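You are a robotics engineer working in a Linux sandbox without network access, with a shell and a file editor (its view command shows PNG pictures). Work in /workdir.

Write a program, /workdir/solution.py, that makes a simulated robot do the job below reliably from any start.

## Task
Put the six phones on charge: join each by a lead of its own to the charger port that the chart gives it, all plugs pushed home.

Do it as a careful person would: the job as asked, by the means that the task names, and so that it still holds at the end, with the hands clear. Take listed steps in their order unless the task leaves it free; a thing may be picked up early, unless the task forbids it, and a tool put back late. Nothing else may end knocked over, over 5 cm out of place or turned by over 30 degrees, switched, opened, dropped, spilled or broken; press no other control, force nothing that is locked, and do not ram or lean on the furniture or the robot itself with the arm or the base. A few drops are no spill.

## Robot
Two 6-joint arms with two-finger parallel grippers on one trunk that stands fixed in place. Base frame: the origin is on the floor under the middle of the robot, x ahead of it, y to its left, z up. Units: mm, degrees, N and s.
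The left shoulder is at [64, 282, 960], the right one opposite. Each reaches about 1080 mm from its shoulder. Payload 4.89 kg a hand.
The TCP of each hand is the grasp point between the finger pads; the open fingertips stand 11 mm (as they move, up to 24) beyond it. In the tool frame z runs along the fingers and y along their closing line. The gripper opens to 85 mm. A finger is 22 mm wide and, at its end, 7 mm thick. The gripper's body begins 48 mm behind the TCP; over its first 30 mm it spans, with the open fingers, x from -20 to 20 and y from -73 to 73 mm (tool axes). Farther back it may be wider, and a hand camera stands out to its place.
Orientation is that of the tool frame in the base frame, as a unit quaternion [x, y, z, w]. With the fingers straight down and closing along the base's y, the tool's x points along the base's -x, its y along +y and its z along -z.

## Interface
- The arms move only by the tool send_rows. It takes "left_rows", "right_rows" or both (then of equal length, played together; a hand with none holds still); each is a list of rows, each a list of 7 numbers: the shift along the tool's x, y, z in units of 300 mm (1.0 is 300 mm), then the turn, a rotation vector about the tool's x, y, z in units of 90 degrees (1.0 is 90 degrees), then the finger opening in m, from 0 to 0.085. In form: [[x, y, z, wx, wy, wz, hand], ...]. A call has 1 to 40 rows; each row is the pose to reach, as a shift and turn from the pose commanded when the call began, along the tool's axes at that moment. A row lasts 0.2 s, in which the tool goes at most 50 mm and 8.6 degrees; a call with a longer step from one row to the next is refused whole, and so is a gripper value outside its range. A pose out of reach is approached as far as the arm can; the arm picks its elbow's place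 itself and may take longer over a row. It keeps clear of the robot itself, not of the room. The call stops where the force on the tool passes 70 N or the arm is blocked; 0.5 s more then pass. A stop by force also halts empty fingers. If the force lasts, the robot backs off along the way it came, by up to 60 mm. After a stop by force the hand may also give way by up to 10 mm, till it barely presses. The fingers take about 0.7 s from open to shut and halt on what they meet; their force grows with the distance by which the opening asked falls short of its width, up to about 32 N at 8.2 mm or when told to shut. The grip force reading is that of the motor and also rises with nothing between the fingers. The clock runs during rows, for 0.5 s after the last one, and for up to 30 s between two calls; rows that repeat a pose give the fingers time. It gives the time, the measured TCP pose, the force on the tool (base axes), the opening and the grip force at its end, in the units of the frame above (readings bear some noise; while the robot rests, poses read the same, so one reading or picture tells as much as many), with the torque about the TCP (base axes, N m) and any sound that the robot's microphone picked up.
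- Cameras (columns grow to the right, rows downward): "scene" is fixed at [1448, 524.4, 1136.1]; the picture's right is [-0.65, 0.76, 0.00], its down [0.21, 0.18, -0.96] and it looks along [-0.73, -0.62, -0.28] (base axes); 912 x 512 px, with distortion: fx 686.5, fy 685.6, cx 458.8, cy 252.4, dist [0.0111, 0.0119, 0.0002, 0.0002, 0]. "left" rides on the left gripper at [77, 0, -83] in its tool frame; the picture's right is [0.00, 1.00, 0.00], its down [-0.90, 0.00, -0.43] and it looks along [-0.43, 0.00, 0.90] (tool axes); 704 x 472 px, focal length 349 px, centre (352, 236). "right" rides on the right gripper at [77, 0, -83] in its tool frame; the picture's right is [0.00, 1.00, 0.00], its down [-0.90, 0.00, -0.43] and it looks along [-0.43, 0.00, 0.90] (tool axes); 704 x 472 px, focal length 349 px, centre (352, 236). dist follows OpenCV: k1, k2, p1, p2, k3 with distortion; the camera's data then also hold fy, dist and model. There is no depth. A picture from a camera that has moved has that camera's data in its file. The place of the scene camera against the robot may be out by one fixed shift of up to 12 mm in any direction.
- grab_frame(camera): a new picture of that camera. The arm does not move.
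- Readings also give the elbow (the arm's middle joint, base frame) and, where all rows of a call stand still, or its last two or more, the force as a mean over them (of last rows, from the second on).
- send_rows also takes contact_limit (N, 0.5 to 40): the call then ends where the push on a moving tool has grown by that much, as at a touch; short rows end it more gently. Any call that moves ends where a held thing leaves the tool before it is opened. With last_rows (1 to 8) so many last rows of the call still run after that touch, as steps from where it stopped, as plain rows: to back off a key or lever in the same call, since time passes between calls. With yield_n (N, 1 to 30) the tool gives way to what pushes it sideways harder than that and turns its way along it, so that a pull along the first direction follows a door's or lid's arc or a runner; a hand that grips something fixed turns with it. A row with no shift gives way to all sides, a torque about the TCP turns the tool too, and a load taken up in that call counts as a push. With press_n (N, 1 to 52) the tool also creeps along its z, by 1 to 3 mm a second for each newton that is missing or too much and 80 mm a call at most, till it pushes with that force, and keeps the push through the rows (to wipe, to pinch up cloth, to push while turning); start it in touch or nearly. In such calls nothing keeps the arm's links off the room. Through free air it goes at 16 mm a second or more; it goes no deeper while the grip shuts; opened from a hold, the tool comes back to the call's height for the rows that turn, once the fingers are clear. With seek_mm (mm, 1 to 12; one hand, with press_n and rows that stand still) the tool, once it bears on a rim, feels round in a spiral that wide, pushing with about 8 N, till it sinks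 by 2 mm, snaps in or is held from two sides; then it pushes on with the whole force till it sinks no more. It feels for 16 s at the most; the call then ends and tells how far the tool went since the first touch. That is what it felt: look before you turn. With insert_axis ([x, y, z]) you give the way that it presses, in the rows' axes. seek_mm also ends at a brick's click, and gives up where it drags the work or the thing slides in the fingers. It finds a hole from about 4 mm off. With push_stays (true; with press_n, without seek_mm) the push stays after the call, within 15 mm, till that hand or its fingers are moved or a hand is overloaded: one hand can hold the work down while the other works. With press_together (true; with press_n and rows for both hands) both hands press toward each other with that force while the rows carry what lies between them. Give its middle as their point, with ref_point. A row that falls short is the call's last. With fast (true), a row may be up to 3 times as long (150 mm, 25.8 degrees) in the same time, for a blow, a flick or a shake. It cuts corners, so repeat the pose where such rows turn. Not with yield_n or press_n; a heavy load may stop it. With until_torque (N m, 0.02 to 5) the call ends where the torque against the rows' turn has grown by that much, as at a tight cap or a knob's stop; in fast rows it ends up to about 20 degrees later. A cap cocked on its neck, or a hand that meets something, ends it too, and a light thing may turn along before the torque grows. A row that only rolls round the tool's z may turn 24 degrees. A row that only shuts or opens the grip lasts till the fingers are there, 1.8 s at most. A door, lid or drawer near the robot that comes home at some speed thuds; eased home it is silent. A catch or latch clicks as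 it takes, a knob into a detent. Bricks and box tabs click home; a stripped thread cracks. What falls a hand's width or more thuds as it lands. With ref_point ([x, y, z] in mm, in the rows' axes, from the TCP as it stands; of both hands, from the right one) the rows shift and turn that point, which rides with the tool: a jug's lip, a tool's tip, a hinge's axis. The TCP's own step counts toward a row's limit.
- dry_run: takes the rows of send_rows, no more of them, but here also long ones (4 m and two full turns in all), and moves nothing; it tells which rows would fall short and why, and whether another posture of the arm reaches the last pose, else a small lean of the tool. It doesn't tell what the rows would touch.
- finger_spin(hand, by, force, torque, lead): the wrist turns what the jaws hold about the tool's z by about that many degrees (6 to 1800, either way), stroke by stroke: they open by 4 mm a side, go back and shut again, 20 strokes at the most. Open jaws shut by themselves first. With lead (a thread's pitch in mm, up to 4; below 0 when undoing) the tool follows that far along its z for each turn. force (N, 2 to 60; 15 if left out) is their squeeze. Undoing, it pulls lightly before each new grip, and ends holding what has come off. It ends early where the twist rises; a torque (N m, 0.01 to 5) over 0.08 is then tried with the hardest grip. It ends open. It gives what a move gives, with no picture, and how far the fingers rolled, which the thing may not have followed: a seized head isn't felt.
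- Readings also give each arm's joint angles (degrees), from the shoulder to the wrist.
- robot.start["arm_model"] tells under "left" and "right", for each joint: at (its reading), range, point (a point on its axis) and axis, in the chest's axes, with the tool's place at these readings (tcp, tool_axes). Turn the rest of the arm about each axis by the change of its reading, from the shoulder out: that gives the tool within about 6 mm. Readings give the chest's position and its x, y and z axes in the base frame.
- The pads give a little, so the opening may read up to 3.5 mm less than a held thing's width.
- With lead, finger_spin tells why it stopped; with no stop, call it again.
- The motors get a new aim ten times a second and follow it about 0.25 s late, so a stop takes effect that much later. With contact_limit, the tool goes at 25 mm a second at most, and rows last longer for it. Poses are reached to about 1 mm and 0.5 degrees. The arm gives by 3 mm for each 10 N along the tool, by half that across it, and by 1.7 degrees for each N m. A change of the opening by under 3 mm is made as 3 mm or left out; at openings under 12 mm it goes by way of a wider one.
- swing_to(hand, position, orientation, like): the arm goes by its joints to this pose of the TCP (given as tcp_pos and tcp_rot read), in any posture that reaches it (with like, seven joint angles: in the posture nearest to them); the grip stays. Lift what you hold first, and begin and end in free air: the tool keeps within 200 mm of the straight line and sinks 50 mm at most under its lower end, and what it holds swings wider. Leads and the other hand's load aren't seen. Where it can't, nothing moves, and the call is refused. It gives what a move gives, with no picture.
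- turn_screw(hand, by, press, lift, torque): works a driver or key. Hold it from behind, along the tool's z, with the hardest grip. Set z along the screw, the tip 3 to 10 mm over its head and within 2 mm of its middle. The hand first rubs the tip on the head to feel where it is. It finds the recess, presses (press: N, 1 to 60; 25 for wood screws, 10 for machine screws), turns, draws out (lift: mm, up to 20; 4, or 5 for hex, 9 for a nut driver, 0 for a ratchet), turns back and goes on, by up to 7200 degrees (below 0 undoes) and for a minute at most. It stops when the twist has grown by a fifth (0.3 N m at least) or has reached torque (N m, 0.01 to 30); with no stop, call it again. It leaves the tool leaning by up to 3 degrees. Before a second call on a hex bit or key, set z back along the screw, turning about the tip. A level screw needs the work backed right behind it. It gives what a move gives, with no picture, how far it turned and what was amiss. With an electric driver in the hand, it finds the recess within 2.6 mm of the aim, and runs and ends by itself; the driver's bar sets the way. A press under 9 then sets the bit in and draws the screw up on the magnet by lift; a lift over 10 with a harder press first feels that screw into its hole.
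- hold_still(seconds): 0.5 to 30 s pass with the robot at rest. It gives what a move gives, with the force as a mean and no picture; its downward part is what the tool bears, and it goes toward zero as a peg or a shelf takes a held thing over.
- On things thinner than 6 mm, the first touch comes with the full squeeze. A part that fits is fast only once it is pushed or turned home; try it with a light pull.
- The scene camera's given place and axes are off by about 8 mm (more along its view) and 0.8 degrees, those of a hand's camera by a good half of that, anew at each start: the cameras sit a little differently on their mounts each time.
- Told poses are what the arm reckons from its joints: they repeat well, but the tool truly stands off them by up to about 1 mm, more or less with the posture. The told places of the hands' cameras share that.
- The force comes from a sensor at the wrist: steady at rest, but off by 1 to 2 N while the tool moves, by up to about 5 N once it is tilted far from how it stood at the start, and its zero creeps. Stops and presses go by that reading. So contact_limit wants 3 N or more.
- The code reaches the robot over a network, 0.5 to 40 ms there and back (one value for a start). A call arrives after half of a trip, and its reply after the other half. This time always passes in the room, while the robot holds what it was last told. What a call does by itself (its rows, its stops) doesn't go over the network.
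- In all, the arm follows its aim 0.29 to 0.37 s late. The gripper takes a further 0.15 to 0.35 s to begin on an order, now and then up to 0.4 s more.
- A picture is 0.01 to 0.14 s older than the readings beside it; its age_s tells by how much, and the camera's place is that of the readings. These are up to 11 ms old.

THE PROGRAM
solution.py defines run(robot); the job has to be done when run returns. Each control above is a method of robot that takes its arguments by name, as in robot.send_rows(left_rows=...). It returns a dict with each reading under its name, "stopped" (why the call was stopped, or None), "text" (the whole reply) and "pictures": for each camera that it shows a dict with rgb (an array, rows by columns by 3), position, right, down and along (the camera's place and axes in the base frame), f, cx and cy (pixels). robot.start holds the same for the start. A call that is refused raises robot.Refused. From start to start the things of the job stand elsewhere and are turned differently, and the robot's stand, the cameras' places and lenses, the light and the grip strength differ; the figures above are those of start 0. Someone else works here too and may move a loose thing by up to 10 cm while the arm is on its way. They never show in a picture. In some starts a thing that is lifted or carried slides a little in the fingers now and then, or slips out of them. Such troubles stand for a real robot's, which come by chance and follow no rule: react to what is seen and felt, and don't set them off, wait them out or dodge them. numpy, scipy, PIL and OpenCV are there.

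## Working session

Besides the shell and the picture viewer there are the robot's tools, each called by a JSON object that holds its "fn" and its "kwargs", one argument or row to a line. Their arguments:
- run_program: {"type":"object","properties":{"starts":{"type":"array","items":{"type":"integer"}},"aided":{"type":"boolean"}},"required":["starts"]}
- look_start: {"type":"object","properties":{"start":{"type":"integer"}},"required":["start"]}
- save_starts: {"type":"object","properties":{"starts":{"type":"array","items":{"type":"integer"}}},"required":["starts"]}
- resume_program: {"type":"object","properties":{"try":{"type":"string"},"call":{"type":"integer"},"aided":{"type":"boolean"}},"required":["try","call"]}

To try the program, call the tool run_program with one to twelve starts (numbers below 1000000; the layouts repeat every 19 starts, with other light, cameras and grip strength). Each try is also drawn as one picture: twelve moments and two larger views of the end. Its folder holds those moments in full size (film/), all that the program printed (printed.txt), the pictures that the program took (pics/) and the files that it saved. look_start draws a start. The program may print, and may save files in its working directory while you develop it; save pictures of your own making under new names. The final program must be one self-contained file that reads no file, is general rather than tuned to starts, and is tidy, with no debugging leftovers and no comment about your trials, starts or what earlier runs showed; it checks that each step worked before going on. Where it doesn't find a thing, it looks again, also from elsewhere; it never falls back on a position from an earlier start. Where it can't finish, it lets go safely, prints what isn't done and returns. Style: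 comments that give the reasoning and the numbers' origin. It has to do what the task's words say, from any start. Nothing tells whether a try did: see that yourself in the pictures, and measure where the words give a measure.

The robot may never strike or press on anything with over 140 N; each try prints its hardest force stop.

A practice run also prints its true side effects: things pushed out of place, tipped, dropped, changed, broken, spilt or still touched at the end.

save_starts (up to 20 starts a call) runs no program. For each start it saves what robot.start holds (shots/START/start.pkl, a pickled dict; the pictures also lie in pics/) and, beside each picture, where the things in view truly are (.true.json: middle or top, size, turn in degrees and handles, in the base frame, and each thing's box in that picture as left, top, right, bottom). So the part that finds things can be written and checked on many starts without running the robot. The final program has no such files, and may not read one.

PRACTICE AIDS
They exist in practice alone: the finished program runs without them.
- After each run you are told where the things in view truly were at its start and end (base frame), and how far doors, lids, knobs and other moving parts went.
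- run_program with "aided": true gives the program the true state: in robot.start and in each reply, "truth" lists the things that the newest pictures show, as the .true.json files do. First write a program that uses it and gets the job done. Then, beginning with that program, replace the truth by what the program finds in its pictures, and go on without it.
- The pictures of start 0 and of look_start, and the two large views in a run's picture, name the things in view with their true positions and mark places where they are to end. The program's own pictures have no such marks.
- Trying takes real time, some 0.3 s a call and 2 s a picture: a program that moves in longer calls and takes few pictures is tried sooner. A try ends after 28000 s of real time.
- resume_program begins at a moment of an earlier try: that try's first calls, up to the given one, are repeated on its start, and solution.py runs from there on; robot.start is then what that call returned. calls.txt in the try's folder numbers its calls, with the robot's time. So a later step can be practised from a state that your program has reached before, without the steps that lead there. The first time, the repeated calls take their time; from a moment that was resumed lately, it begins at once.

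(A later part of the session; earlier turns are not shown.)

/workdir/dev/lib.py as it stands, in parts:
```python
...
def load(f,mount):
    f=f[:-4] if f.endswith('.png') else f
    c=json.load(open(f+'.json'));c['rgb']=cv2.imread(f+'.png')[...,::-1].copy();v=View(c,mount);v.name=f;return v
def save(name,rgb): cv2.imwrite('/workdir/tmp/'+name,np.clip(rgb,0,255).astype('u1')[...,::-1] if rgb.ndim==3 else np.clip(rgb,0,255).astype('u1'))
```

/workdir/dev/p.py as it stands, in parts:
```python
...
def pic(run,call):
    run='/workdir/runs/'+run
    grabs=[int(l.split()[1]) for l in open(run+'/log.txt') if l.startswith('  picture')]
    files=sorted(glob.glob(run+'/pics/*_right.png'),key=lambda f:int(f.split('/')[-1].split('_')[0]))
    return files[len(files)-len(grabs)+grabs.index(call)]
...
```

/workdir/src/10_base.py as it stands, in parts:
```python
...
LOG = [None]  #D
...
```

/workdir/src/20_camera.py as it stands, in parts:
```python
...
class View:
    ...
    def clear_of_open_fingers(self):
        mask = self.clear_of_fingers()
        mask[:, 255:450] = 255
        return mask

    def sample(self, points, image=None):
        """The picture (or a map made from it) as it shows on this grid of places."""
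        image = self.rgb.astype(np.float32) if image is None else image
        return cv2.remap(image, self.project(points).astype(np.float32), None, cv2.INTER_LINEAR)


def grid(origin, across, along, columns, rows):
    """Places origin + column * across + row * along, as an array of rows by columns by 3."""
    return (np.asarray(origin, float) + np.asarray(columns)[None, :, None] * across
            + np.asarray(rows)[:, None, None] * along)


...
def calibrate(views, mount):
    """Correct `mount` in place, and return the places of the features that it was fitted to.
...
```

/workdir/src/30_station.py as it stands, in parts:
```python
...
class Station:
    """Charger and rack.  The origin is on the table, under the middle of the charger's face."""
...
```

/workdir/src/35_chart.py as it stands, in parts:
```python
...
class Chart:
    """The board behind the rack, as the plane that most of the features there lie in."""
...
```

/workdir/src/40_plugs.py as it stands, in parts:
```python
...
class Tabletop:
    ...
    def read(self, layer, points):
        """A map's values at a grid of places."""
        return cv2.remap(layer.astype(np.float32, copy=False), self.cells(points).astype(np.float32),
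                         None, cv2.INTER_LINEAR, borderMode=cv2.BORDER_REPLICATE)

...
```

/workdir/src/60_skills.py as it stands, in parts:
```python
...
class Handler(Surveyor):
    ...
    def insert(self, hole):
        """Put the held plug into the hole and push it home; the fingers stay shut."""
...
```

```bash
cd /workdir; cat src/50_survey.py src/60_skills.py
```

```text
# --------------------------------------------------------------------------------- the survey

class Hole:
    """A port or a phone's socket: the middle of its opening, and the kind of plug that it takes."""

    def __init__(self, name, kind, place):
        self.name, self.kind, self.place = name, kind, place
        self.plug = None  # the plug that sits in it, as that was seen on the table


class Surveyor:
    """Looks at the workplace with the right hand's camera, and keeps what it has measured."""

    def __init__(self, robot):
        self.robot, self.hand = robot, Hand(robot, 'right')
        self.mount = np.zeros(6)
        self.station = self.chart = None

    def look_from(self, pos, heading, pitch=0.0, roll=0.0):
        # The rows at rest let the fingers open and the arm stand still before the picture.
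        dwell = 1 if self.hand.opening > 80 else 3
        self.hand.move(leg(pos, self.hand.leaned(pos, heading, pitch, roll), 85, dwell=dwell))
        return self.picture()

    def picture(self):
        reply = self.robot.grab_frame(camera='right')
        self.truth = reply.get('truth') or []  #D
        log('  picture', self.robot.n)  #D
        return View(reply['pictures']['right'], self.mount)

    def look_around(self, stands):
        """Pictures from stands given as across, ahead, height, turn, pitch and roll."""
        return [self.look_from(self.station.at(*stand[:3]), self.station.heading + stand[3], *stand[4:])
                for stand in stands]

    def find_station(self):
        """Find the rack from above, 350 mm over the table, and return that picture."""
        # The left hand makes room.  The right one turns close to the trunk, away from the board.
        Hand(self.robot, 'left').move(leg([520, 460, 1100]))
        self.hand.move(leg([min(self.hand.pos[0], 540), self.hand.pos[1], 1100]),
                       leg([560, -130, 1100], hand_frame(135)))
        for x, y in ((780, -130), (760, -30), (700, 100)):
            view = self.look_from(np.array([x, y, 1090.0]), 90, -10)
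            if self.place_station(view):
                return view
        raise Trouble('the rack with the phones is not to be seen')

    def place_station(self, view):
        rack = find_rack(view, USUAL_TABLE)
        if rack:
            middle, heading = rack
            self.station = Station(middle + CHARGER_AHEAD * direction(heading) - PHONE_TOP * UP, heading)
        return bool(rack)

    def measure_ports(self, views):
        """Set the station by the row of its six ports."""
        station = self.station
        offsets = (np.arange(6) - 2.5) * PORT_PITCH
        guesses = [station.at(offset, 0, PORT_HEIGHT) for offset in offsets]
        found = [find_hole(good_views(views, guess, station.heading), guess, station.heading,
                           PORT_SIZE, (6, 7, 5)) for guess in guesses]
        log('ports', [(station.local(place), round(contrast, 2)) for place, contrast in found])  #D
        clear = np.array([contrast > 0.35 for _, contrast in found])
        if clear.sum() < 4:
            raise Trouble("the charger's ports are not clearly seen")
        places = np.array([place for place, _ in found])[clear]
        run, middle = np.polyfit(offsets[clear], places, 1)
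        self.station = Station(middle - PORT_HEIGHT * UP, np.degrees(np.arctan2(run[1], run[0])) + 90)
        log('station', self.station.origin, self.station.heading)  #D

    def measure_socket(self, views, guess):
        """The phones lie loose, so each socket is sought by itself, at the shelf's height."""
        station = self.station
        place, contrast = find_hole(good_views(views, guess, station.heading), guess, station.heading,
                                    SOCKET_SIZE, (12, 6, 0))
        log('socket', station.local(place), round(contrast, 2))  #D
        return place if contrast > 0.2 else None

    def feel_height(self):
        """Touch the charger's top between two numbers: the hand's own reckoning of heights is up
        to 1 mm off, and the fingers have to stop just short of the table."""
        station, hand = self.station, self.hand
        top = station.at(0, -18, CHARGER_TOP + FINGER_LENGTH)
        hand.move(leg(top + 60 * UP, hand_frame(station.heading), 0, dwell=2), leg(top + 5 * UP, dwell=2))
        if hand.travel(leg(top - 5 * UP, step=1.5), contact_limit=4):
            raise Trouble("the charger's top is not where it was seen")
        log('felt', hand.pos[2] - top[2])  #D
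        station.origin[2] += hand.pos[2] - top[2]
        hand.move(leg(top + 60 * UP))

    def read_chart(self, views, phones):
        """The phones' places in the rack in the order of the chart's rows."""
        for stand in ((20, 0, 240, 0, -45, 0), (90, 0, 240, 0, -45, 0), (-60, 0, 240, 0, -45, 0), None):
            for view in views:
                reading = self.chart.read(view, phones)
                if reading:
                    order, paper = reading
                    self.station.cast = paper[0] / paper[2]
                    return order
            views = self.look_around([stand] if stand else [])
        raise Trouble('the chart cannot be read')

    def survey(self):
        """Measure the station and read the chart; return the pairs of port and socket to join."""
        above = self.find_station()
        # The hand is turned about each of its axes for the calibration; the lower stands face
        # the openings, and two of the others the chart.
        views = [above] + self.look_around([
            (70, 0, 210, 45, 0, 15), (50, 0, 230, 5, -45, 0), (-70, 0, 230, 20, -45, 0),
            (-100, 20, 200, -40, 0, -15), (-120, -10, 122, 0, -35, 0), (0, -10, 122, 0, -35, 0),
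            (115, -10, 125, 0, -35, 0)])
        features = calibrate(views, self.mount)
        self.place_station(above)
        self.measure_ports(views)
        station = self.station
        self.chart = Chart(features, station)
        phones = phone_colours(above, station)
        sockets = []
        for slot in range(6):
            guess = station.at((slot - 2.5) * PHONE_PITCH, -CHARGER_AHEAD, SOCKET_HEIGHT)
            place = self.measure_socket(views, guess)
            sockets.append(Hole('phone %d in the rack' % (slot + 1), SMALL, guess if place is None else place))
        order = self.read_chart(views[2:4], phones)
        self.feel_height()
        for socket in sockets:
            socket.place[2] = station.table + SOCKET_HEIGHT - AXIS_DROP
        slots = range(6) if first_port_is_nearest(above, station) else range(5, -1, -1)
        ports = [Hole('port %d' % (row + 1), WIDE, station.at((slot - 2.5) * PORT_PITCH, 0, PORT_HEIGHT - AXIS_DROP))
                 for row, slot in enumerate(slots)]
        # The chart lists the ports from 1 to 6, top down.
        return [(port, sockets[slot]) for port, slot in zip(ports, order)]


# --------------------------------------------------------------------------- handling a plug

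HAND_HEADINGS = (35.0, 215.0)  # within the wrist's last joint, and half a turn wide
CARRY_HEIGHT = 92.0  # of the fingertips: over the phones and the cables that hang from them
GIVE = 0.42  # mm that the hand gives for each N along a plug, as read after pushes

# The gripper as boxes: half width, half depth less half the opening, and the span along the tool.
HULL = [(11, 9, 0, 22), (11, 13, -13, 16), (14, 35, -48, -13), (20, 60, -78, -48),
        (40, 35, -150, -78), (55, 45, -300, -150)]


class Hold:
    """A plug in the fingers.  `front` is the middle of its body's front face in the tool's axes;
    the plug is level when the hand has this pitch and roll."""

    def __init__(self, plug, front, pitch, roll=0.0):
        self.plug, self.kind = plug, plug.kind
        self.front, self.pitch, self.roll = front, pitch, roll


FINGER_FRONT = np.array([-FINGER_WIDTH / 2, 0, FINGER_LENGTH])  # between the tips' front corners


def tip_pose(corner, axes, opening, floor):
    """The TCP that brings the fingertips' front corners to either side of `corner`, but raised
    as far as it takes to keep all their corners above `floor`."""
    lowest = min((axes @ [x * FINGER_WIDTH, y * (opening / 2 + FINGER_THICK), 0])[2]
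                 for x in (0, 1) for y in (-1, 1))
    return corner + max(0, floor - corner[2] - lowest) * UP - axes @ FINGER_FRONT


class Grasp:
    """A way to take a plug by its flanks: with this turn, pitch and roll against the plug."""

    def __init__(self, plug, turn, pitch, roll, table):
        self.plug, self.turn, self.pitch, self.roll = plug, turn, pitch, roll
        kind, skew = plug.kind, np.radians(abs(turn))
        self.heading = HAND_HEADINGS[0] + (plug.heading + turn - HAND_HEADINGS[0]) % 180
        self.reversed = abs(wrapped(self.heading - plug.heading)) > 90
        self.opening = kind.width * np.cos(skew) + 30 * np.sin(skew) + 8
        tilt = -plug.tilt if self.reversed else plug.tilt
        self.axes = hand_frame(self.heading, pitch + tilt, roll)
        # The fingers stay 3 mm short of the plug's front, and more where they lean over it.
        lead = min(3 + 18 * np.tan(np.radians(pitch)), kind.length / 2) - kind.length / 2
        corner = plug.middle + hand_frame(self.heading, tilt) @ [lead, 0, kind.height / 2 - 0.4]
        self.pos = tip_pose(corner, self.axes, self.opening, table + 0.4)
        # When rolled, the upper finger must still meet 3 mm of the flank.
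        raised = ((self.opening + kind.width) / 2 + FINGER_THICK) * np.sin(np.radians(roll))
        self.bites = raised < kind.height - 3


class Handler(Surveyor):
    """The things that the hand can do with one plug."""

    def __init__(self, robot):
        super().__init__(robot)
        self.holes = []
        self.hold = self.source = None  # what the hand holds, and the grasp that took it
        self.bias = 0.0  # by how much the holes were felt to lie across from their seen places

    def fits(self, pos, axes, opening):
        """Whether the arm reaches this pose, clear of the chart, furniture and seated plugs."""
        forearm = self.hand.forearm(pos, axes)
        if forearm is None or not self.chart.clears(*forearm):
            return False
        hull = pos + np.array([[x * width, y * (depth + opening / 2), z]
                               for width, depth, back, front in HULL for x in (-1, 1)
                               for y in (-1, 0, 1) for z in np.linspace(back, front, 4)]) @ axes.T
        for hole in self.holes:
            if hole.plug:
                spine = hole.place + np.arange(0, hole.kind.length + 9, 4)[:, None] * self.station.ahead
                x, y, z = abs((spine - pos) @ axes - [0, 0, FINGER_LENGTH]).T
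                girth = np.where(np.arange(len(spine)) * 4 < hole.kind.length + 2, hole.kind.width, 5) / 2
                if ((x < FINGER_WIDTH / 2 + 1) & (y < opening / 2 + FINGER_THICK + girth + z / 8)).any():
                    return False
        return not self.station.holds(hull, 0.5).any()

    def rise(self, **options):
        """Lift the hand along its fingers to the carrying height; tell whether it got there."""
        hand = self.hand
        lift = self.station.table + CARRY_HEIGHT + FINGER_LENGTH - hand.pos[2]
        away = -hand.axes[:, 2] * lift / max(-hand.axes[2, 2], 0.6)
        return lift <= 0 or hand.travel(leg(hand.pos + min(lift, 10) * UP, step=5),
                                        leg(hand.pos + away, step=30), **options)

    def above(self, pos, heading, pitch=0.0, roll=0.0):
        """The leg to the carrying height over a pose."""
        over = np.append(pos[:2], self.station.table + CARRY_HEIGHT + FINGER_LENGTH)
        return leg(over, self.hand.leaned(over, heading, pitch, roll), step=35)

    def close_look(self, point, aside=0.0):
        """Look at a place on the table from 200 mm, with the open fingers over all cables."""
        heading = self.station.heading
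        for roll in range(0, 50, 4):
            axes = hand_frame(heading, 0, roll)
            pos = point + aside * self.station.across - (105 + 1.5 * roll) * axes[:, 2]
            if self.hand.forearm(pos, axes) is not None:
                break
        return Tabletop(self.look_from(pos, heading, 0, roll), self.station)

    def plan_grasp(self, plug, pitches, most_turn, most_roll):
        """The least skewed grasp within these bounds that the arm can make, or None."""
        choices = itertools.product(range(-most_turn, most_turn + 1, 5), pitches, range(0, most_roll + 1, 2))
        for turn, pitch, roll in sorted(choices, key=lambda c: c[0] ** 2 + c[1] ** 2 / 2 + 6 * c[2] ** 2):
            grasp = Grasp(plug, turn, pitch, roll, self.station.table)
            if grasp.bites and self.fits(grasp.pos, grasp.axes, grasp.opening):
                return grasp
        return None

    def take(self, grasp, top):
        """Pick a plug off the table; `top` is a close view of it."""
        hand, kind = self.hand, grasp.plug.kind
        log('take', grasp.plug, grasp.turn, grasp.pitch, grasp.roll)  #D
        # The fingers come down shut, where the least is seen beside the plug.  They slide over it
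        # and open only there, and so push aside any cable that hangs or lies above it.
        sideways, along = direction(grasp.heading - 90), direction(grasp.heading)
        over = grasp.pos + (kind.height + 1.5) * UP

        def clutter(offset):
            patch = grid(grasp.plug.middle + offset * sideways, sideways, along, range(-8, 9), range(-16, 20))
            return (top.read(top.cover, patch).mean() + abs(offset) / 400
                    + (not self.fits(over + offset * sideways, grasp.axes, 0)))

        offset = min((-16, 16, -22, 22, -28, 28, 0), key=clutter)
        entry = over + offset * sideways
        hand.move(leg(entry - 85 * grasp.axes[:, 2], grasp.axes, 0, dwell=2),
                  leg(entry - 35 * grasp.axes[:, 2], step=30))
        hand.travel(leg(entry, step=5, dwell=1), leg(over, step=5, dwell=1), contact_limit=5)
        log('  entry', offset, hand.pos - over)  #D
        if np.linalg.norm(hand.pos - over) > 4:
            raise Trouble('the way to the %s plug is barred' % kind.name)
        hand.grip(grasp.opening)
        if not hand.travel(leg(grasp.pos, step=2), contact_limit=4):
            # They stand on something; if that is a cable, they can pass over it and still bite.
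            if hand.pos[2] - grasp.pos[2] > CABLE_WIDTH + 1:
                raise Trouble('something lies beside the %s plug' % kind.name)
            hand.travel(leg(hand.pos + 0.4 * UP))
        hand.grip(0)
        if hand.gap > kind.width + 2.2 and hand.pos[2] < grasp.pos[2] + 2:
            # A cable is caught along with the plug: take the plug above it.
            hand.grip(grasp.opening)
            hand.travel(leg(grasp.pos + CABLE_WIDTH * UP))
            hand.grip(0)
        if not -1.5 < hand.gap - kind.width < 2.2:
            raise Trouble('the fingers closed to %.1f mm on the %s plug' % (hand.gap, kind.name))
        # The pads turn the plug about its middle until it lies square between them.
        along = hand_frame(0, grasp.pitch).T @ direction(0)
        front = hand.axes.T @ (grasp.plug.middle - hand.pos) * [1, 0, 1] - kind.length / 2 * along
        log('hold', front, hand.gap)  #D
        if not self.rise(contact_limit=6) and hand.gap > 5:
            hand.travel(leg(grasp.pos + 3 * UP, step=5), contact_limit=4)
            raise Trouble('the %s plug is caught under something' % kind.name)
        self.hold, self.source = Hold(grasp.plug, front, grasp.pitch), grasp
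        if abs(hand.gap - kind.width) > 1.5:
            raise Trouble('the %s plug does not sit square in the fingers' % kind.name)

    def put_down(self, grasp):
        """Lay the held plug where that grasp would find it."""
        hand = self.hand
        log('put down', grasp.plug)  #D
        hand.move(self.above(grasp.pos, grasp.heading, grasp.pitch, grasp.roll), leg(dwell=1),
                  leg(grasp.pos + 12 * UP, grasp.axes, step=25, dwell=1))
        hand.travel(leg(grasp.pos - UP, step=2), contact_limit=4)
        self.let_go()

    def let_go(self):
        self.hand.grip(min(self.hand.gap + 9, 85))
        self.hold = None
        self.rise()

    def rake(self, plug, stroke):
        """Push a plug that is out of a grasp's reach toward the robot, with the back of a finger.

        The hand leans so far for this that only the nearer finger comes down to the table.  Its
        flat back also turns the plug, best so that its cable's end points away from the robot.
        """
        hand, kind = self.hand, plug.kind
        choices = itertools.product(range(60, 116, 5), range(0, 26, 5), range(6, 52, 3))
        for heading, pitch, roll in sorted(choices, key=lambda c: abs(
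                c[0] - min(plug.heading, 100) + 15) + c[1] / 2 + c[2]):
            skew = np.radians(abs(wrapped(heading - plug.heading)))
            gap = (kind.width / 2 + 20 * np.sin(skew) + kind.height * np.tan(np.radians(roll))
                   + FINGER_THICK + 4)
            axes, away = hand_frame(heading, pitch, roll), direction(heading - 90)
            start = tip_pose(plug.middle - 8 * direction(heading) + gap * away - 4 * UP, axes, 0,
                             self.station.table + 1.2)
            end = start - (stroke + gap - kind.width / 2 - FINGER_THICK) * away
            if self.fits(start, axes, 0) and self.fits(end, axes, 0):
                break
        else:
            raise Trouble('the %s plug at %s is out of reach' % (kind.name, plug.middle.round()))
        log('rake', plug, heading, pitch, roll, stroke)  #D
        hand.move(leg(start - 80 * axes[:, 2] + 25 * UP, axes, 0, dwell=2),
                  leg(start + 12 * UP, step=25, dwell=1))
        if not hand.travel(leg(start, step=3), contact_limit=4):
            end[2] = hand.pos[2] + 0.5
        hand.travel(leg(end, step=5), contact_limit=8)
        hand.travel(leg(hand.pos + 6 * away + 3 * UP, step=4))
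        self.rise()

    def seat_pose(self, hole, front, pitch, roll):
        """The hand's pose when a plug that it holds so is home in this hole."""
        axes = hand_frame(self.station.heading, pitch, roll)
        return hole.place - axes @ front, axes

    def pitches_for(self, hole):
        """With which pitches of the hand a plug from the table can be put into this hole."""
        good = []
        for pitch in (0, 5, 10, 15):
            front = np.array([-14.0, 0, 21]) - [0.3 * pitch, 0, 0]
            seat, axes = self.seat_pose(hole, front, pitch, 0)
            before = seat + (hole.kind.tip_length + 5) * self.station.ahead
            forearms = [self.hand.forearm(pos, hand_frame(self.station.heading, pitch, 1)) for pos in (seat, before)]
            if all(forearm is not None and self.chart.clears(*forearm) for forearm in forearms):
                good.append(pitch)
        return good

    def push(self, force, stretch):
        """Push the held plug along its axis during this leg; return whether it snapped in."""
        hand, heard, ahead = self.hand, len(self.hand.sounds), self.station.ahead
        hand.travel(stretch, press_n=force, insert_axis=[float(x) for x in hand.aim_axes.T @ -ahead])
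        # The commanded pose now lies deeper than the hand, by what the arm gives.
        hand.aim = hand.pos - GIVE * (hand.force @ ahead) * ahead
        return any('snap' in sound for sound in hand.sounds[heard:])

    def push_home(self, hole):
        """Push home a plug whose tip is in the hole; return whether it snapped in.

        The snap takes some 16 N.  A plug that is more than 3 degrees askew jams half way, so the
        hand then rocks about the opening, mostly so as to raise a plug's nose.
        """
        hand, station = self.hand, self.station
        if self.push(22, leg(dwell=6)):
            return True
        pos, axes = hand.pos, hand.axes
        for pitch, roll in ((0, 4), (0, -4), (-4, 0), (-8, 0), (4, 0), (0, 0)):
            turn = Rotation.from_rotvec(pitch * station.across + roll * station.ahead, degrees=True)
            to, to_axes = hole.place + turn.apply(pos - hole.place), turn.as_matrix() @ axes
            forearm = hand.forearm(to, to_axes)
            if forearm is not None and self.chart.clears(*forearm):
                slack = hand.aim + hand.aim_axes @ self.hold.front - (to + to_axes @ self.hold.front)
                snapped = self.push(22, leg(to + (slack @ station.ahead) * station.ahead, to_axes, step=1.5, dwell=3))
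                log('  rock', pitch, roll, 'depth %.1f' % self.depth_in(hole), snapped)  #D
                if snapped:
                    return True
        return False

    def depth_in(self, hole):
        front = self.hand.pos + self.hand.axes @ self.hold.front
        return self.hold.kind.tip_length - (front - hole.place) @ self.station.ahead

    def insert(self, hole):
        """Put the held plug into the hole and push it home; the fingers stay shut."""
        hand, station, hold = self.hand, self.station, self.hold
        seat, axes = self.seat_pose(hole, hold.front, hold.pitch, hold.roll)
        before = seat + self.bias * station.across + (hold.kind.tip_length + 4) * station.ahead
        log('insert', hole.name, seat, self.bias)  #D
        # The plug comes straight down just in front of the hole, so that it cannot drive a cable
        # before it; but it passes beside one that hangs from a phone above, and then nudges that.
        entry = before + 3 * station.ahead
        for other in self.holes:
            apart = (hole.place - other.place) @ station.across
            if other.plug and abs(apart) < 24 and other.place[2] > hole.place[2] + 10:
                entry += (np.copysign(24, apart) - apart) * station.across
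        hand.move(self.above(entry, station.heading, hold.pitch, hold.roll), leg(dwell=1),
                  leg(entry + 20 * UP, hand.leaned(entry, station.heading, hold.pitch, hold.roll), step=20))
        if not hand.travel(leg(entry, step=5, dwell=1), leg(before, axes, step=5, dwell=1), contact_limit=6):
            raise Trouble('the way to %s is barred' % hole.name)
        self.peek()  #D
        # An opening's funnel takes a plug from 1.1 mm off, so tries 1.6 mm apart leave no gap.
        for aside, up in ((0, 0), (1, 0), (-1, 0), (0, 1), (0, -1), (1, 1), (-1, 1), (1, -1), (-1, -1)):
            if aside or up:
                self.draw_back(before)
                hand.move(leg(before + 1.6 * (aside * station.across + up * UP), axes, dwell=1))
            # A light push tells the hole from its rim; a phone slides back up to 2 mm under it.
            snapped = self.push(10, leg(dwell=6))
            log('  try', aside, up, 'depth %.1f' % self.depth_in(hole), snapped)  #D
            if snapped or self.depth_in(hole) > 2.2 and self.push_home(hole):
                self.bias += 0.5 * np.clip((hand.pos - seat) @ station.across - self.bias, -2, 2)
                hand.travel(leg(hand.pos, step=4, dwell=1))
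                log('SEATED', hole.name, (aside, up), 'off', hand.pos - seat, 'F', hand.force)  #D
                return
            if self.depth_in(hole) > 4 or self.depth_in(hole) < -2:
                break
        self.peek('failed')  #D
        self.draw_back(entry)
        raise Trouble('the plug does not go into %s' % hole.name)

    def draw_back(self, to):
        """Take the plug straight out of a hole, as far as `to` lies in front of it."""
        ahead = self.station.ahead
        self.hand.travel(leg(self.hand.pos + ((to - self.hand.pos) @ ahead) * ahead, step=6, dwell=1))

    def regrip_leaning(self):
        """Take the seated plug anew with the hand leaning outward, and draw it out again.

        A plug picked off the table lies square to the fingers, so the hand must be upright to put
        it in, and upright it does not reach the farthest holes.  At 28 degrees the pads bear on
        two opposite edges of the body, straight across its diagonal, and so do not twist it.
        """
        hand, hold, station = self.hand, self.hold, self.station
        front = hand.pos + hand.axes @ hold.front
        hand.grip(hold.kind.width + 12)
        axes = hand_frame(station.heading, 0, 28)
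        # 8.5 mm behind the body's front, the lower finger clears the shelf.
        hand.move(leg(front - axes @ [-19.5, 0, 14], axes, step=5, dwell=2))
        hand.grip(0)
        if abs(hand.gap - np.hypot(hold.kind.width, hold.kind.height)) > 2:
            raise Trouble('the fingers closed to %.1f mm on the seated plug' % hand.gap)
        self.hold = Hold(hold.plug, hand.axes.T @ (front - hand.pos) * [1, 0, 1], 0, 28)
        heard = len(hand.sounds)
        hand.move(leg(hand.pos + 22 * station.ahead, step=3, dwell=1))
        del hand.sounds[heard:]
```

```bash
cd /workdir; cat src/70_job.py dev/debug.py dev/s.sh dev/p.py dev/lib.py dev/build.sh
```

```text
# ------------------------------------------------------------------------------------ the job

class Job(Handler):
    """Chooses what to do next from fresh pictures, one plug at a time."""

    # Stands for a view of all the leads; the later ones are used when the first did not serve.
    OVERVIEWS = [(-10, 95, 290, 0, 10, 0), (50, 80, 270, 0, 10, 8), (-70, 90, 280, 0, 10, 0)]

    def __init__(self, robot):
        super().__init__(robot)
        self.failures = []  # places on the table where a plug could not be taken
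        self.last_seen = None  # where the other plug of the lead in hand lay

    def overview(self, attempt):
        view, = self.look_around([self.OVERVIEWS[attempt % len(self.OVERVIEWS)]])
        top = Tabletop(view, self.station)
        # Plugs that are in their holes appear in the picture too, shifted by their height.
        seated = [top.as_seen(hole.place + back * self.station.ahead)
                  for hole in self.holes if hole.plug for back in (6, 18, 30)]
        plugs = [plug for plug in top.plugs()
                 if all(np.linalg.norm(plug.middle - place) > 11 for place in seated)]
        log('overview', plugs)  #D
        return top, plugs

    def affinities(self, top, start, heading, white, plugs):
        """How surely each of the plugs is the other end of the cable that leaves `start`."""
        links = top.links(start, heading, white, plugs)
        return np.array([(link + plug.score) * (plug.white == white) for link, plug in zip(links, plugs)])

    def first_end(self, top, plugs, kind):
        """Any lead will do; the nearest goes first, so that finished ones hang clear of the rest."""
        def cost(plug):
            failures = sum(np.linalg.norm(plug.middle - place) < 15 for place in self.failures)
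            return self.station.local(plug.middle)[0] + 400 * max(0.62 - plug.score, 0) + 60 * failures

        choice = min((plug for plug in plugs if plug.kind is kind and plug.score > 0.45), key=cost, default=None)
        if choice is None:
            raise Trouble('no loose %s plug is to be seen' % kind.name)
        others = [plug for plug in plugs if plug.kind is not kind]
        affinities = self.affinities(top, choice.cable_end, choice.heading, choice.white, others)
        self.last_seen = others[affinities.argmax()].middle if others and affinities.max() > 1.2 else None
        return choice

    def other_end(self, top, plugs, kind, filled):
        """The loose plug on the lead that sits in `filled`.

        The other loose leads of that colour claim their own ends too, which leaves less doubt.
        """
        white, station = filled.plug.white, self.station
        ends = [plug for plug in plugs if plug.kind is kind and plug.white == white]
        if not ends:
            raise Trouble('no loose %s plug of that colour is to be seen' % kind.name)
        start = top.as_seen(filled.place + (filled.kind.length + SLEEVE_LENGTH) * station.ahead)
        own = self.affinities(top, start, station.heading, white, ends)
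        if self.last_seen is not None:
            own += [0.4 * np.exp(-np.linalg.norm(plug.middle - self.last_seen) / 50) for plug in ends]
        table = [own] + [self.affinities(top, plug.cable_end, plug.heading, white, ends) for plug in plugs
                         if plug.kind is not kind and plug.white == white and plug.score > 0.55]
        log('ends', ends, np.array(table) * 10)  #D
        rows, columns = linear_sum_assignment(table, maximize=True)
        if rows[0] != 0 or own[columns[0]] < 0.6:
            raise Trouble('the other end of the lead in %s is not to be seen' % filled.name)
        self.last_seen = ends[columns[0]].middle
        return ends[columns[0]]

    def free_place(self, top, grasp):
        """Where to lay the plug of this grasp, so that an upright hand can take it again."""
        station, plug = self.station, grasp.plug
        clutter = cv2.blur(np.where(top.seen & (top.on_table > 0), top.cover, 1).astype(np.float32),
                           (int(42 / top.STEP), int(50 / top.STEP)))
        places = grid(station.at(0, 0, plug.kind.height / 2), station.across, station.ahead,
                      np.arange(-200, 180, 5), np.arange(35, 170, 5))
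        distances = np.linalg.norm(places - plug.middle, axis=2)
        costs = 900 * top.read(clutter, places) + distances + 300 * (distances < 30)
        for hole in self.holes:
            if hole.kind is WIDE and (hole.plug or plug.kind is SMALL):
                costs += 150 * self.before_port(hole, places)
        for middle in places.reshape(-1, 3)[np.argsort(costs, axis=None)]:
            if self.hand.forearm(middle + [0, 4, 20], hand_frame(station.heading, 0, 1)) is None:
                continue
            for heading in station.heading - np.array([5, 20, 35]):
                # A hand that holds the plug the wrong way round turns it as far as its wrist goes.
                if grasp.reversed:
                    heading = HAND_HEADINGS[0] - 1 if plug.heading > 270 or plug.heading < 90 else HAND_HEADINGS[1] + 1
                laid = Plug(plug.kind, middle - plug.kind.length / 2 * direction(heading), heading, plug.white, 1)
                release = Grasp(laid, 0, grasp.pitch, 0, station.table)
                if self.fits(release.pos, release.axes, release.opening):
                    return release
        raise Trouble('there is no room to lay the plug down')

    def before_port(self, port, places):
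        """Which of these places a plug in that port would put out of the fingers' reach."""
        offsets = places - port.place
        return (abs(offsets @ self.station.across) < 22) & (offsets @ self.station.ahead < 58)

    def move_aside(self, top, plugs, plug, close):
        """One step toward getting an awkward plug to where it can be taken squarely.
        Returns where it should be now."""
        grasp = self.plan_grasp(plug, range(0, 46, 5), 25, 10)
        if grasp:
            release = self.free_place(top, grasp)
            self.take(grasp, close)
            self.put_down(release)
            return release.plug.middle
        stroke = 45.0
        offsets = [self.station.local(other.middle) - self.station.local(plug.middle) for other in plugs]
        in_the_way = [other for other, (across, ahead, _) in zip(plugs, offsets)
                      if -stroke - 25 < across < -12 and abs(ahead) < 35 and other.score > 0.55]
        if in_the_way:
            self.move_aside(top, plugs, *self.look_at(in_the_way[0]))
            return plug.middle
        self.rake(plug, stroke)
        return plug.middle - stroke * self.station.across

    def look_at(self, plug):
        """The plug as two close pictures show it now, and the one of them that is from above."""
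        views = [self.close_look(plug.middle, aside) for aside in (-125, 0)]
        slanted, seen = (view.plug_near(plug.middle, plug.heading, [plug.kind]) for view in views)
        solid = in_space(seen, views[1].view.pos, slanted, views[0].view.pos)
        log('close', seen, slanted, solid)  #D
        for t in self.truth:  #D
            if 'plug' in t['name'] and np.linalg.norm(t['centre'] - seen.middle) < 15: log('   truth', t['name'], t['centre'] - solid.at((seen.kind.length - seen.kind.tip_length) / 2), (t['yaw'] - 90) % 360, 'tilt', 90 - t['tilt'])  #D
        if seen.score < 0.4:
            raise Trouble('the %s plug is not where it was seen' % plug.kind.name)
        # Within the method's scatter, or where one picture is unclear, the plug is taken to lie flat.
        seen.front[2] = self.station.table + plug.kind.height / 2
        if solid.score > 0.55 and 2 < solid.tilt < 30:
            seen.tilt = solid.tilt
        return seen, views[1]

    def spare_hole(self, hole):
        """A free hole of the same kind that an upright hand reaches, the nearest to this one."""
        spares = [other for other in self.holes
                  if other.kind is hole.kind and not other.plug and self.pitches_for(other)]
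        if not spares:
            raise Trouble('%s is out of reach' % hole.name)
        return min(spares, key=lambda other: np.linalg.norm(other.place - hole.place))

    def step(self, hole, partner, attempt):
        """Look, and do the next thing toward filling `hole` from the lead that `partner` is on."""
        top, plugs = self.overview(attempt)
        if partner.plug:
            plug = self.other_end(top, plugs, hole.kind, partner)
        else:
            plug = self.first_end(top, plugs, hole.kind)
            # A loose plug right before the port would end up under the one that goes in there.
            for other in plugs:
                if other is not plug and other.score > 0.55 and self.before_port(hole, other.middle):
                    self.move_aside(top, plugs, *self.look_at(other))
                    return
        self.failures.append(plug.middle)
        plug, close = self.look_at(plug)
        target = hole if self.pitches_for(hole) else self.spare_hole(hole)
        grasp = self.plan_grasp(plug, self.pitches_for(target), 10, 6)
        if grasp is None or grasp.reversed:
            place = self.move_aside(top, plugs, plug, close)
            self.last_seen = place if partner.plug else self.last_seen
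        else:
            self.take(grasp, close)
            self.insert(target)
            if target is not hole:
                self.regrip_leaning()
                self.insert(hole)
            hole.plug = plug
            self.let_go()
        self.failures.pop()

    def recover(self):
        """After a trouble: lay back a plug that is still held, and lift the hand."""
        if self.hold and self.hand.gap > 5:
            self.rise()
            self.put_down(self.source)
        else:
            self.let_go()

    def fill(self, hole, partner):
        troubles = 0
        for _ in range(20):
            if hole.plug or troubles > 8:
                break
            try:
                self.step(hole, partner, troubles)
            except Trouble as trouble:
                log('TROUBLE', trouble)  #D
                troubles += 1
                self.recover()

    def in_working_order(self, pairs):
        """The nearest port first.  A pair that needs a spare hole cannot be the last."""
        pairs = sorted(pairs, key=lambda pair: self.station.local(pair[0].place)[0])
        easy = [pair for pair in pairs if all(self.pitches_for(hole) for hole in pair)]
        return [pair for pair in pairs if pair not in easy[-1:]] + easy[-1:]

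    def work(self):
        pairs = self.survey()
        self.holes = [hole for pair in pairs for hole in pair]
        log('pitches', [(hole.name, self.pitches_for(hole)) for hole in self.holes])  #D
        for port, socket in self.in_working_order(pairs):
            log('=====', port.name, socket.name)  #D
            self.fill(port, socket)
            if port.plug:
                self.fill(socket, port)
        self.overview(0)


def run(robot):
    LOG[0] = open('log.txt', 'w', buffering=1)  #D
    job = Job(robot)
    try:
        job.work()
    except Trouble as trouble:
        print('Stopped:', trouble)
    print('Not done:', [hole.name for hole in job.holes if not hole.plug], [s for s in job.hand.sounds if 'snap' not in s])


class Counting:
    def __init__(self, robot): self.r, self.n, self.start = robot, 0, robot.start
    def __getattr__(self, name):
        def call(**kw):
            self.n += 1
            return getattr(self.r, name)(**kw)
        return call
def dump(job):
    st = job.station
    pickle.dump(dict(n=job.robot.n, mount=job.mount, station=(st.origin, st.heading, st.cast), chart=job.chart.__dict__,
        holes=[(h.name, h.kind.name, h.place, h.plug and (h.plug.front, h.plug.heading, h.plug.white, h.plug.score)) for h in job.holes],
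        extra={k: v for k, v in job.__dict__.items() if k in ('bias', 'last_seen', 'failures')}), open('state_%03d.pkl' % job.robot.n, 'wb'))
def restore(job, path):
    D = pickle.load(open(path, 'rb')); job.mount[:] = D['mount']; job.station = Station(*D['station'][:2]); job.station.cast = D['station'][2]
    job.chart = Chart.__new__(Chart); job.chart.__dict__ = D['chart']; job.__dict__.update(D['extra']); holes = []
    for name, kind, place, plug in D['holes']:
        holes.append(Hole(name, WIDE if kind == 'wide' else SMALL, place)); holes[-1].plug = plug and Plug(holes[-1].kind, *plug)
    job.robot.n = D['n']; job.survey = lambda: list(zip(holes[::2], holes[1::2]))
def peek(job, tag=''):
    job.picture(); hand, hold = job.hand, job.hold
    if hold:
        c = hand.pos + hand.axes @ hold.front + (hold.kind.length - hold.kind.tip_length) / 2 * job.station.ahead
        for t in job.truth:
            if t['name'].startswith(hold.kind.name) and np.linalg.norm(t['centre'] - c) < 14: log('   in hand', tag, t['centre'] - c, (t['yaw'] - 90) % 360, t['tilt'], t['foot_top_z'])
class Abort(Exception): pass
_step, _picture, _recover = Job.step, Surveyor.picture, Job.recover
def step(self, *a):
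    dump(self); log('-- state', self.robot.n); return _step(self, *a)
def recover(self):
    self.n_troubles = getattr(self, 'n_troubles', 0) + 1
    if self.n_troubles > MAX_TROUBLES: self.picture(); raise Abort
    return _recover(self)
Job.step, Job.recover, Job.peek = step, recover, peek
MAX_TROUBLES = 5
def begin(robot):
    LOG[0] = open('log.txt', 'w', buffering=1)
    resumed = robot.start['clock'] > 0
    if 'arm_model' not in robot.start: robot.start['arm_model'] = {s: dict(point=[[60, y, 0]]) for s, y in (('left', 420), ('right', -420))}
    job = Job(Counting(robot))
    if resumed: restore(job, '/workdir/' + open('/workdir/dev/resume.txt').read().strip())
    return job
def run(robot):
    job = begin(robot)
    try: job.work()
    except Trouble as trouble: print('Stopped:', trouble)
    except Abort: print('ABORT')
    print('Not done:', [hole.name for hole in job.holes if not hole.plug], 'troubles', getattr(job, 'n_troubles', 0), [s for s in job.hand.sounds if 'snap' not in s])
# short view of a run's log: s.sh RUN [from-regex]
awk -v re="${2:-=====}" '$0~re{f=1} f' /workdir/runs/$1/log.txt | awk '/^    [rl] /||/^overview/||/^ends/||/^ \[/||/^hold/{next} /picture/{printf "[%s]",$2;next} /^-- state/{printf "S%s ",$3;next} /  try/{printf " t%s",$5;next} /  rock/{printf " r%s,%s:%s",$2,$3,$5;next} /  entry/{printf " e%s ",$2;next} /^insert/{printf " insert ";next} /^close/{printf "%s %s %s %s %s",$2,$3,$5,$8,$9;next} /truth/{printf " T%s ",$NF;next} /^take/{printf " take %s,%s,%s",$(NF-2),$(NF-1),$NF;next} /in hand/{sub(/ *in hand */,"");sub(/ \[7.*|\ \[8.*/,"");printf "%s",$0;next} /^SEATED/{sub(/ in the rack/,"");sub(/ F .*/,"");print " " $0;next} {print " " $0}' | tr -s ' '
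"""montage by call number: p.py RUN n n .. [RUN n ..] [-c -s --crop -g]"""
import sys,glob,re,argparse; sys.path.insert(0,'/workdir/dev')
def pic(run,call):
    run='/workdir/runs/'+run
    grabs=[int(l.split()[1]) for l in open(run+'/log.txt') if l.startswith('  picture')]
    files=sorted(glob.glob(run+'/pics/*_right.png'),key=lambda f:int(f.split('/')[-1].split('_')[0]))
    return files[len(files)-len(grabs)+grabs.index(call)]
if __name__=='__main__':
    from mont import mont
    a=argparse.ArgumentParser();a.add_argument('items',nargs='+');a.add_argument('-c',type=int,default=3);a.add_argument('-s',type=float,default=.6);a.add_argument('--crop',type=int,nargs=4);a.add_argument('-g',type=float,default=1);a=a.parse_args()
    files=[]
    for i in a.items:
        if i.isdigit(): files.append(pic(run,int(i)))
        elif i.endswith('.png'): files.append(i)
        else: run=i
    mont(files,'/workdir/tmp/m.png',a.c,a.s,a.crop,a.g)
import glob,json,os,sys
exec(''.join(open(f).read() for f in sorted(glob.glob('/workdir/src/*.py'))))
def load(f,mount):
    f=f[:-4] if f.endswith('.png') else f
    c=json.load(open(f+'.json'));c['rgb']=cv2.imread(f+'.png')[...,::-1].copy();v=View(c,mount);v.name=f;return v
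def save(name,rgb): cv2.imwrite('/workdir/tmp/'+name,np.clip(rgb,0,255).astype('u1')[...,::-1] if rgb.ndim==3 else np.clip(rgb,0,255).astype('u1'))
cd /workdir
if [ "$1" = final ]; then cat src/*.py | grep -v '#D$' > solution.py; else cat src/*.py dev/debug.py $1 > solution.py; fi
python -m py_compile solution.py
```

```bash
cd /workdir; sh dev/s.sh 017_start0; echo ------; cut -c1-220 runs/017_start4/log.txt | grep -v '^    [rl] '
```

```text
 ===== port 6 phone 2 in the rack
S21 [23][25][27]wb(677,55,85 q0.74) q0.69) z747.0 t-2.9) take 0,0,0 e-22 insert [36] t4.8 SEATED port 6 (0, 0) off [ 0.3 -2.2 -0.5]
S41 [43][45][47]sb(618,58,31 q0.68) q0.72) z745.2 t2.0) take 0,0,0 e22 put down sb(620,21,34 q1.00)
S57 [59][61][63]sb(619,20,39 q0.70) q0.70) z744.3 t1.8) take 0,0,0 e16 insert [72] t3.0 SEATED phone 2 (0, 0) off [ 0.6 -1.2 0.1]
 ===== port 5 phone 1 in the rack
S77 [79][81][83]ww(736,-54,87 q0.72) q0.67) z747.6 t-2.5) T0 take 0,0,0 e22 insert [92][-0.4 2. 0.1] 90.0 90 t4.7 SEATED port 5 (0, 0) off [ 0.3 -1.9 -0.2]
S97 [99][101][103]sw(698,-53,91 q0.75) q0.62) z747.6 t-3.3) T0 take 0,0,0 e0 insert [112][ 0.3 1.9 -0.3] 90.0 90 t3.6 SEATED phone 1 (0, 0) off [ 0.7 -1.8 -0.1]
 ===== port 4 phone 4 in the rack
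S117 [119][121][123]wb(789,10,81 q0.72) q0.69) z746.3 t3.7) T5 take 0,0,0 e-22 insert [132][0.4 1.4 0.3] 90.0 89 t5.0 SEATED port 4 (0, 0) off [ 0.1 -2.2 0.2]
S137 [139][141][143]sb(741,8,87 q0.72) q0.70) z745.8 t-1.5) T0 take 0,0,0 e-16 insert [152][ 0.3 1.2 -0.8] 90.0 90 t3.3 SEATED phone 4 (0, 0) off [ 0.2 -1.7 0. ]
 ===== port 3 phone 6 in the rack
S157 [159][161][163]sw(817,-47,82 q0.55) q0.69) z746.5 t-0.7) T0 take 0,0,0 e-22 put down sw(784,11,85 q1.00)
S173 [175][177][179]ww(783,2,58 q0.51) q0.44) z737.5 t28.2) T23 take 0,0,0 e22 TROUBLE the fingers closed to 0.0 mm on the wide plug
S186 [188][190][192]ww(848,-47,74 q0.74) q0.61) z746.7 t-0.9) T0 take 0,0,0 e16 insert [201][-0.4 2.4 -0.1] 90.0 90 t5.2 SEATED port 3 (0, 0) off [ 0.3 -2.7 -0.1]
S206 [208][210][212]sw(988,-46,114 q0.79) q0.73) z746.1 t-2.5) T0 [214][216]wb(934,-49,96 q0.73) q0.67) z746.7 t-3.2) T0 take 0,15,4 e-22 put down wb(859,-50,85 q1.00)
S226 [228][230][232]sw(989,-48,108 q0.78) q0.72) z745.8 t-1.5) T0 rake sw(989,-48,108 q0.78) 85 10 24 45.0
S237 [239][241][243]sw(930,-49,91 q0.78) q0.70) z745.1 t-0.4) T0 take 0,10,4 e-16 insert [252][0.3 1.6 0.6] 90.0 90 t2.8 SEATED phone 5 (0, 0) off [ 0.4 -1.5 -0. ]
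 insert [262][-0.1 0.7 -0.6] 90.0 90 t1.9 t2.3 SEATED phone 6 (1, 0) off [ 1.5 -1.2 -0. ]
 ===== port 2 phone 3 in the rack
S270 [272][274][276]sb(887,-47,98 q0.77) q0.71) z746.1 t-1.9) T0 take 0,0,0 e-16 TROUBLE something lies beside the small plug
S282 [284][286][288]sb(887,-47,98 q0.77) q0.72) z745.2 t-1.1) T0 take 0,0,0 e-16 TROUBLE something lies beside the small plug
S294 [296][298][300]sb(887,-47,98 q0.77) q0.72) z745.1 t-1.2) T0 take 0,0,0 e-16 TROUBLE something lies beside the small plug
S306 [308][310][312]sb(887,-47,97 q0.77) q0.72) z745.2 t-1.7) T0 take 0,0,0 e-16 TROUBLE something lies beside the small plug
S318 [320][322][324]sb(887,-48,98 q0.76) q0.72) z745.4 t-2.3) T0 take 0,0,0 e-16 TROUBLE something lies beside the small plug
[329]------
  picture 4
rack (0.49947577714920044, (array([ 798.6, -222. ,  815. ]), np.float64(90.0)))
  picture 6
  picture 8
  picture 10
  picture 12
  picture 14
  picture 16
  picture 18
calibration 3126 1140 [-0.9 -1.8 -5.2] [-1.  -3.9  2.2] median px 0.34
rack (0.5428379774093628, (array([ 793.7, -219.6,  815. ]), np.float64(90.0)))
ports [(array([-119.5,   -5.5,   26.5]), 1.02), (array([-71.5,  -5.5,  26. ]), 0.93), (array([-23.5,  -6. ,  25.5]), 0.99), (array([24.8, -6. , 25.8]), 1.0), (array([73. , -5.7, 26. ]), 0.93), (array([121. ,  -5.5,  26.5
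station [ 794.4 -177.3  739. ] 89.9744860728547
chart 436 [ 798.7 -508.5  908.6] [-20.4  94.6  25.2] [ 633.7 -566.   832.2] [1004.8 -444.6 1097. ]
socket [-195.8  -49.    70. ] 0.93
socket [-117.3  -48.    70. ] 0.53
socket [-39. -48.  70.] 0.72
socket [ 39.  -48.5  70. ] 0.65
socket [117.5 -48.8  70. ] 0.48
socket [196. -49.  70.] 0.52
chart rows 0.44322246 [2 5 3 0 1 4] [ 0.   2.3  1.5  1.6  0.1 15.4] [ 4.1  8.1 10.7  5.6  4.2  3.7] [185.  175.9 171.5]
  picture 20
chart rows 0.4384426 [2 5 3 0 1 4] [ 0.   1.7  0.8  0.9  0.1 13.3] [ 4.1  8.7 11.   5.8  4.2  3.8] [187.2 178.1 173.5]
  picture 22
  picture 24awk: cmd. line:1: warning: regexp escape sequence `\ ' is not a known regexp operator
```

```bash
cd /workdir; python dev/p.py 017_start4 4 8 10 20 22 24 -c 3 -s 0.7
```

```text
(no output)
```

View /workdir/tmp/m.png

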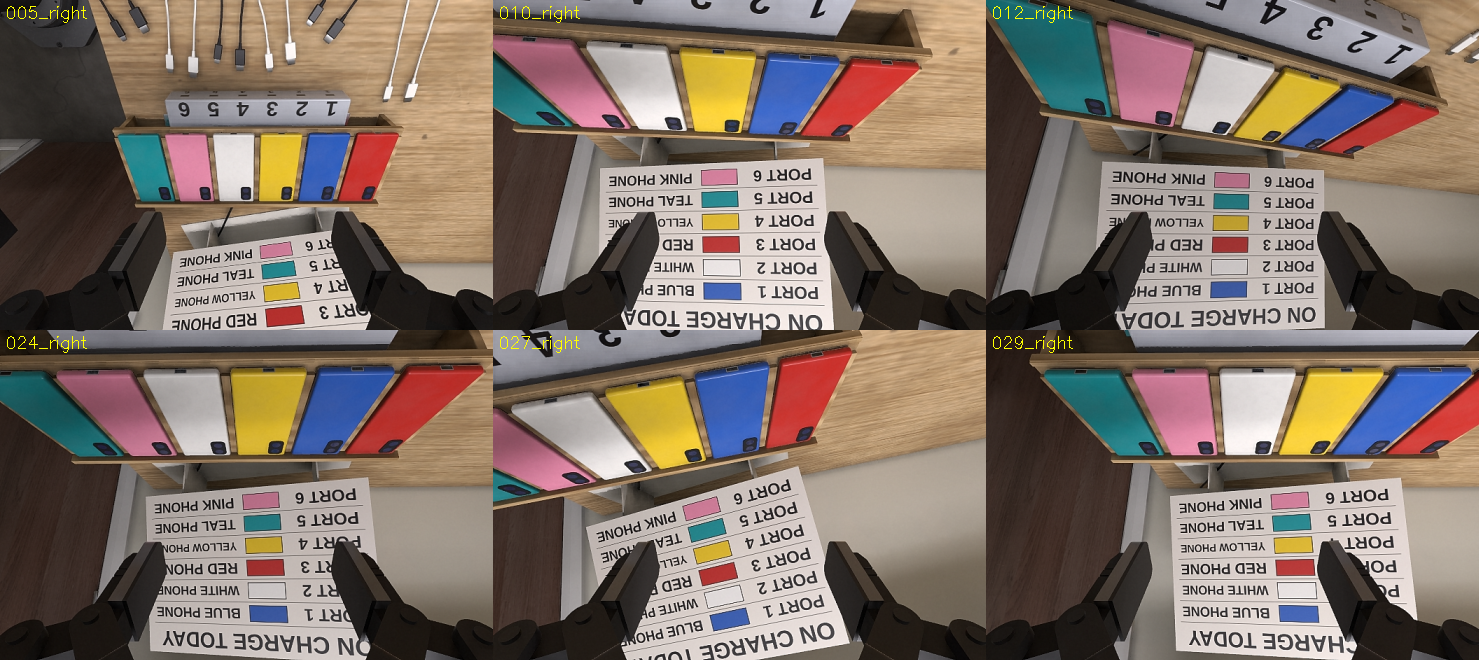

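```bash
cd /workdir; cat dev/t_chart.py dev/t_link.py dev/collect.py; ls runs/017_start4 runs/017_start4/pics | head -60; python - <<'E'
import sys; sys.path.insert(0,'dev')
exec(open('dev/lib.py').read())
from p import pic
LOG[0]=sys.stdout
mount=np.zeros(6)
views=[load(pic('017_start4',n),mount) for n in (4,6,8,10,12,14,16,18)]
f=calibrate(views,mount)
st=Station([794.4,-177.3,739.],89.97)
ch=Chart(f,st)
span=np.arange(-300,300,2.)
out=[]
for v in views[2:4]+[load(pic('017_start4',20),mount)]:
    pl=grid(ch.middle,ch.across,ch.down,span,span)
    rgb=v.sample(pl); seen=v.sample(pl,v.clear_of_open_fingers())>250
    rgb[~seen]*=0.5
    out.append(rgb)
save('m.png',cv2.resize(np.hstack(out),None,fx=1.6,fy=1.6))
E
```

```text
exec(open('dev/lib.py').read())
ims=[]
for s in range(8):
    m=np.zeros(6);vs=[load(f,m) for f in sorted(glob.glob(f'runs/012_start{s}/pics/*_right.png'))[1:]]
    P=calibrate(vs[:8],m);c,h=find_rack(vs[0],740);c[2]=740;st=Station(c+direction(h)*48,h)
    ch=Chart(P,st);ph=phone_colours(vs[0],st)
    print(s,[ch.read(v,ph) for v in (vs[0],vs[2])],first_port_is_nearest(vs[7],st),first_port_is_nearest(vs[0],st))
    span=np.arange(-250,250,2.);ims.append(vs[2].sample(grid(ch.middle,ch.across,ch.down,span,span)))
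save('m.png',np.vstack([np.hstack(ims[:4]),np.hstack(ims[4:])]))
exec(open('dev/lib.py').read())
np.set_printoptions(precision=2)
D=pickle.load(open('runs/014_start5/truth.pkl','rb'));st=Station(D['origin'],D['heading']);st.cast=D['cast']
v=load(sorted(glob.glob('runs/014_start5/pics/*_right.png'))[9],D['mount']);t0=time.time();tt=Tabletop(v,st);P=tt.plugs();print(time.time()-t0,P)
S=[p for p in P if p.kind is SMALL];t0=time.time()
for p in P:
    if p.kind is WIDE: print(p,tt.links(p.at(34),p.heading,p.white,S))
print(time.time()-t0,S)
save('m.png',np.vstack([255*tt.cover[::-1]*(0.5+0.5*tt.on_table[::-1]),128+120*tt.shade[::-1]])[::2,::2])


def run(robot):
    LOG[0] = open('log.txt', 'w', buffering=1)
    S = Surveyor(robot); pairs = S.survey(); hand, st = S.hand, S.station
    print([(p.name[-1], s.name[6]) for p, s in pairs])
    truth = []
    for stand in [(-10, 115, 290, 0, 10, 0), (-90, 110, 210, 0, 5, 0), (70, 110, 210, 0, 5, 12)]:
        S.look_around([stand]); truth.append(S.truth)
    zs = []
    for a in (-110, 110):
        hand.move(leg(st.at(a, -15, CHARGER_TOP + 50), hand_frame(st.heading), 0), leg(st.at(a, -15, CHARGER_TOP + 30), dwell=2))
        f0 = hand.force[2]
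        hand.travel(leg(st.at(a, -15, CHARGER_TOP + 18), step=1.5), contact_limit=4)
        zs.append(hand.pos[2] - FINGER_LENGTH); log('touch', zs[-1], hand.force[2] - f0)
        hand.move(leg(st.at(a, -15, CHARGER_TOP + 50)))
    hand.move(leg(st.at(-190, -20, 110)), leg(st.at(-190, -20, 32), dwell=2)); f0 = hand.force[2]
    hand.travel(leg(st.at(-190, -20, 18), step=1.5), contact_limit=4); zs.append(hand.pos[2] - FINGER_LENGTH); log('touch', zs[-1], hand.force[2] - f0)
    hand.move(leg(st.at(-190, -20, 120)))
    print('table est %.1f' % st.table, np.array(zs))
    pickle.dump(dict(truth=truth, origin=st.origin, heading=st.heading, cast=st.cast, mount=S.mount), open('truth.pkl', 'wb'))
runs/017_start4:
calls.txt
film
film.png
log.txt
pics
printed.txt
solution.py

runs/017_start4/pics:
000_left.json
000_left.png
000_right.json
000_right.png
000_scene.json
000_scene.png
005_right.json
005_right.png
008_right.json
008_right.png
010_right.json
010_right.png
012_right.json
012_right.png
015_right.json
015_right.png
017_right.json
017_right.png
019_right.json
019_right.png
022_right.json
022_right.png
024_right.json
024_right.png
027_right.json
027_right.png
029_right.json
029_right.png
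calibration 3126 1140 [-0.9 -1.8 -5.2] [-1.  -3.9  2.2] median px 0.34
chart 436 [ 798.7 -508.5  908.6] [-20.4  94.6  25.2] [ 633.7 -566.   832.2] [1004.8 -444.6 1097. ]
```

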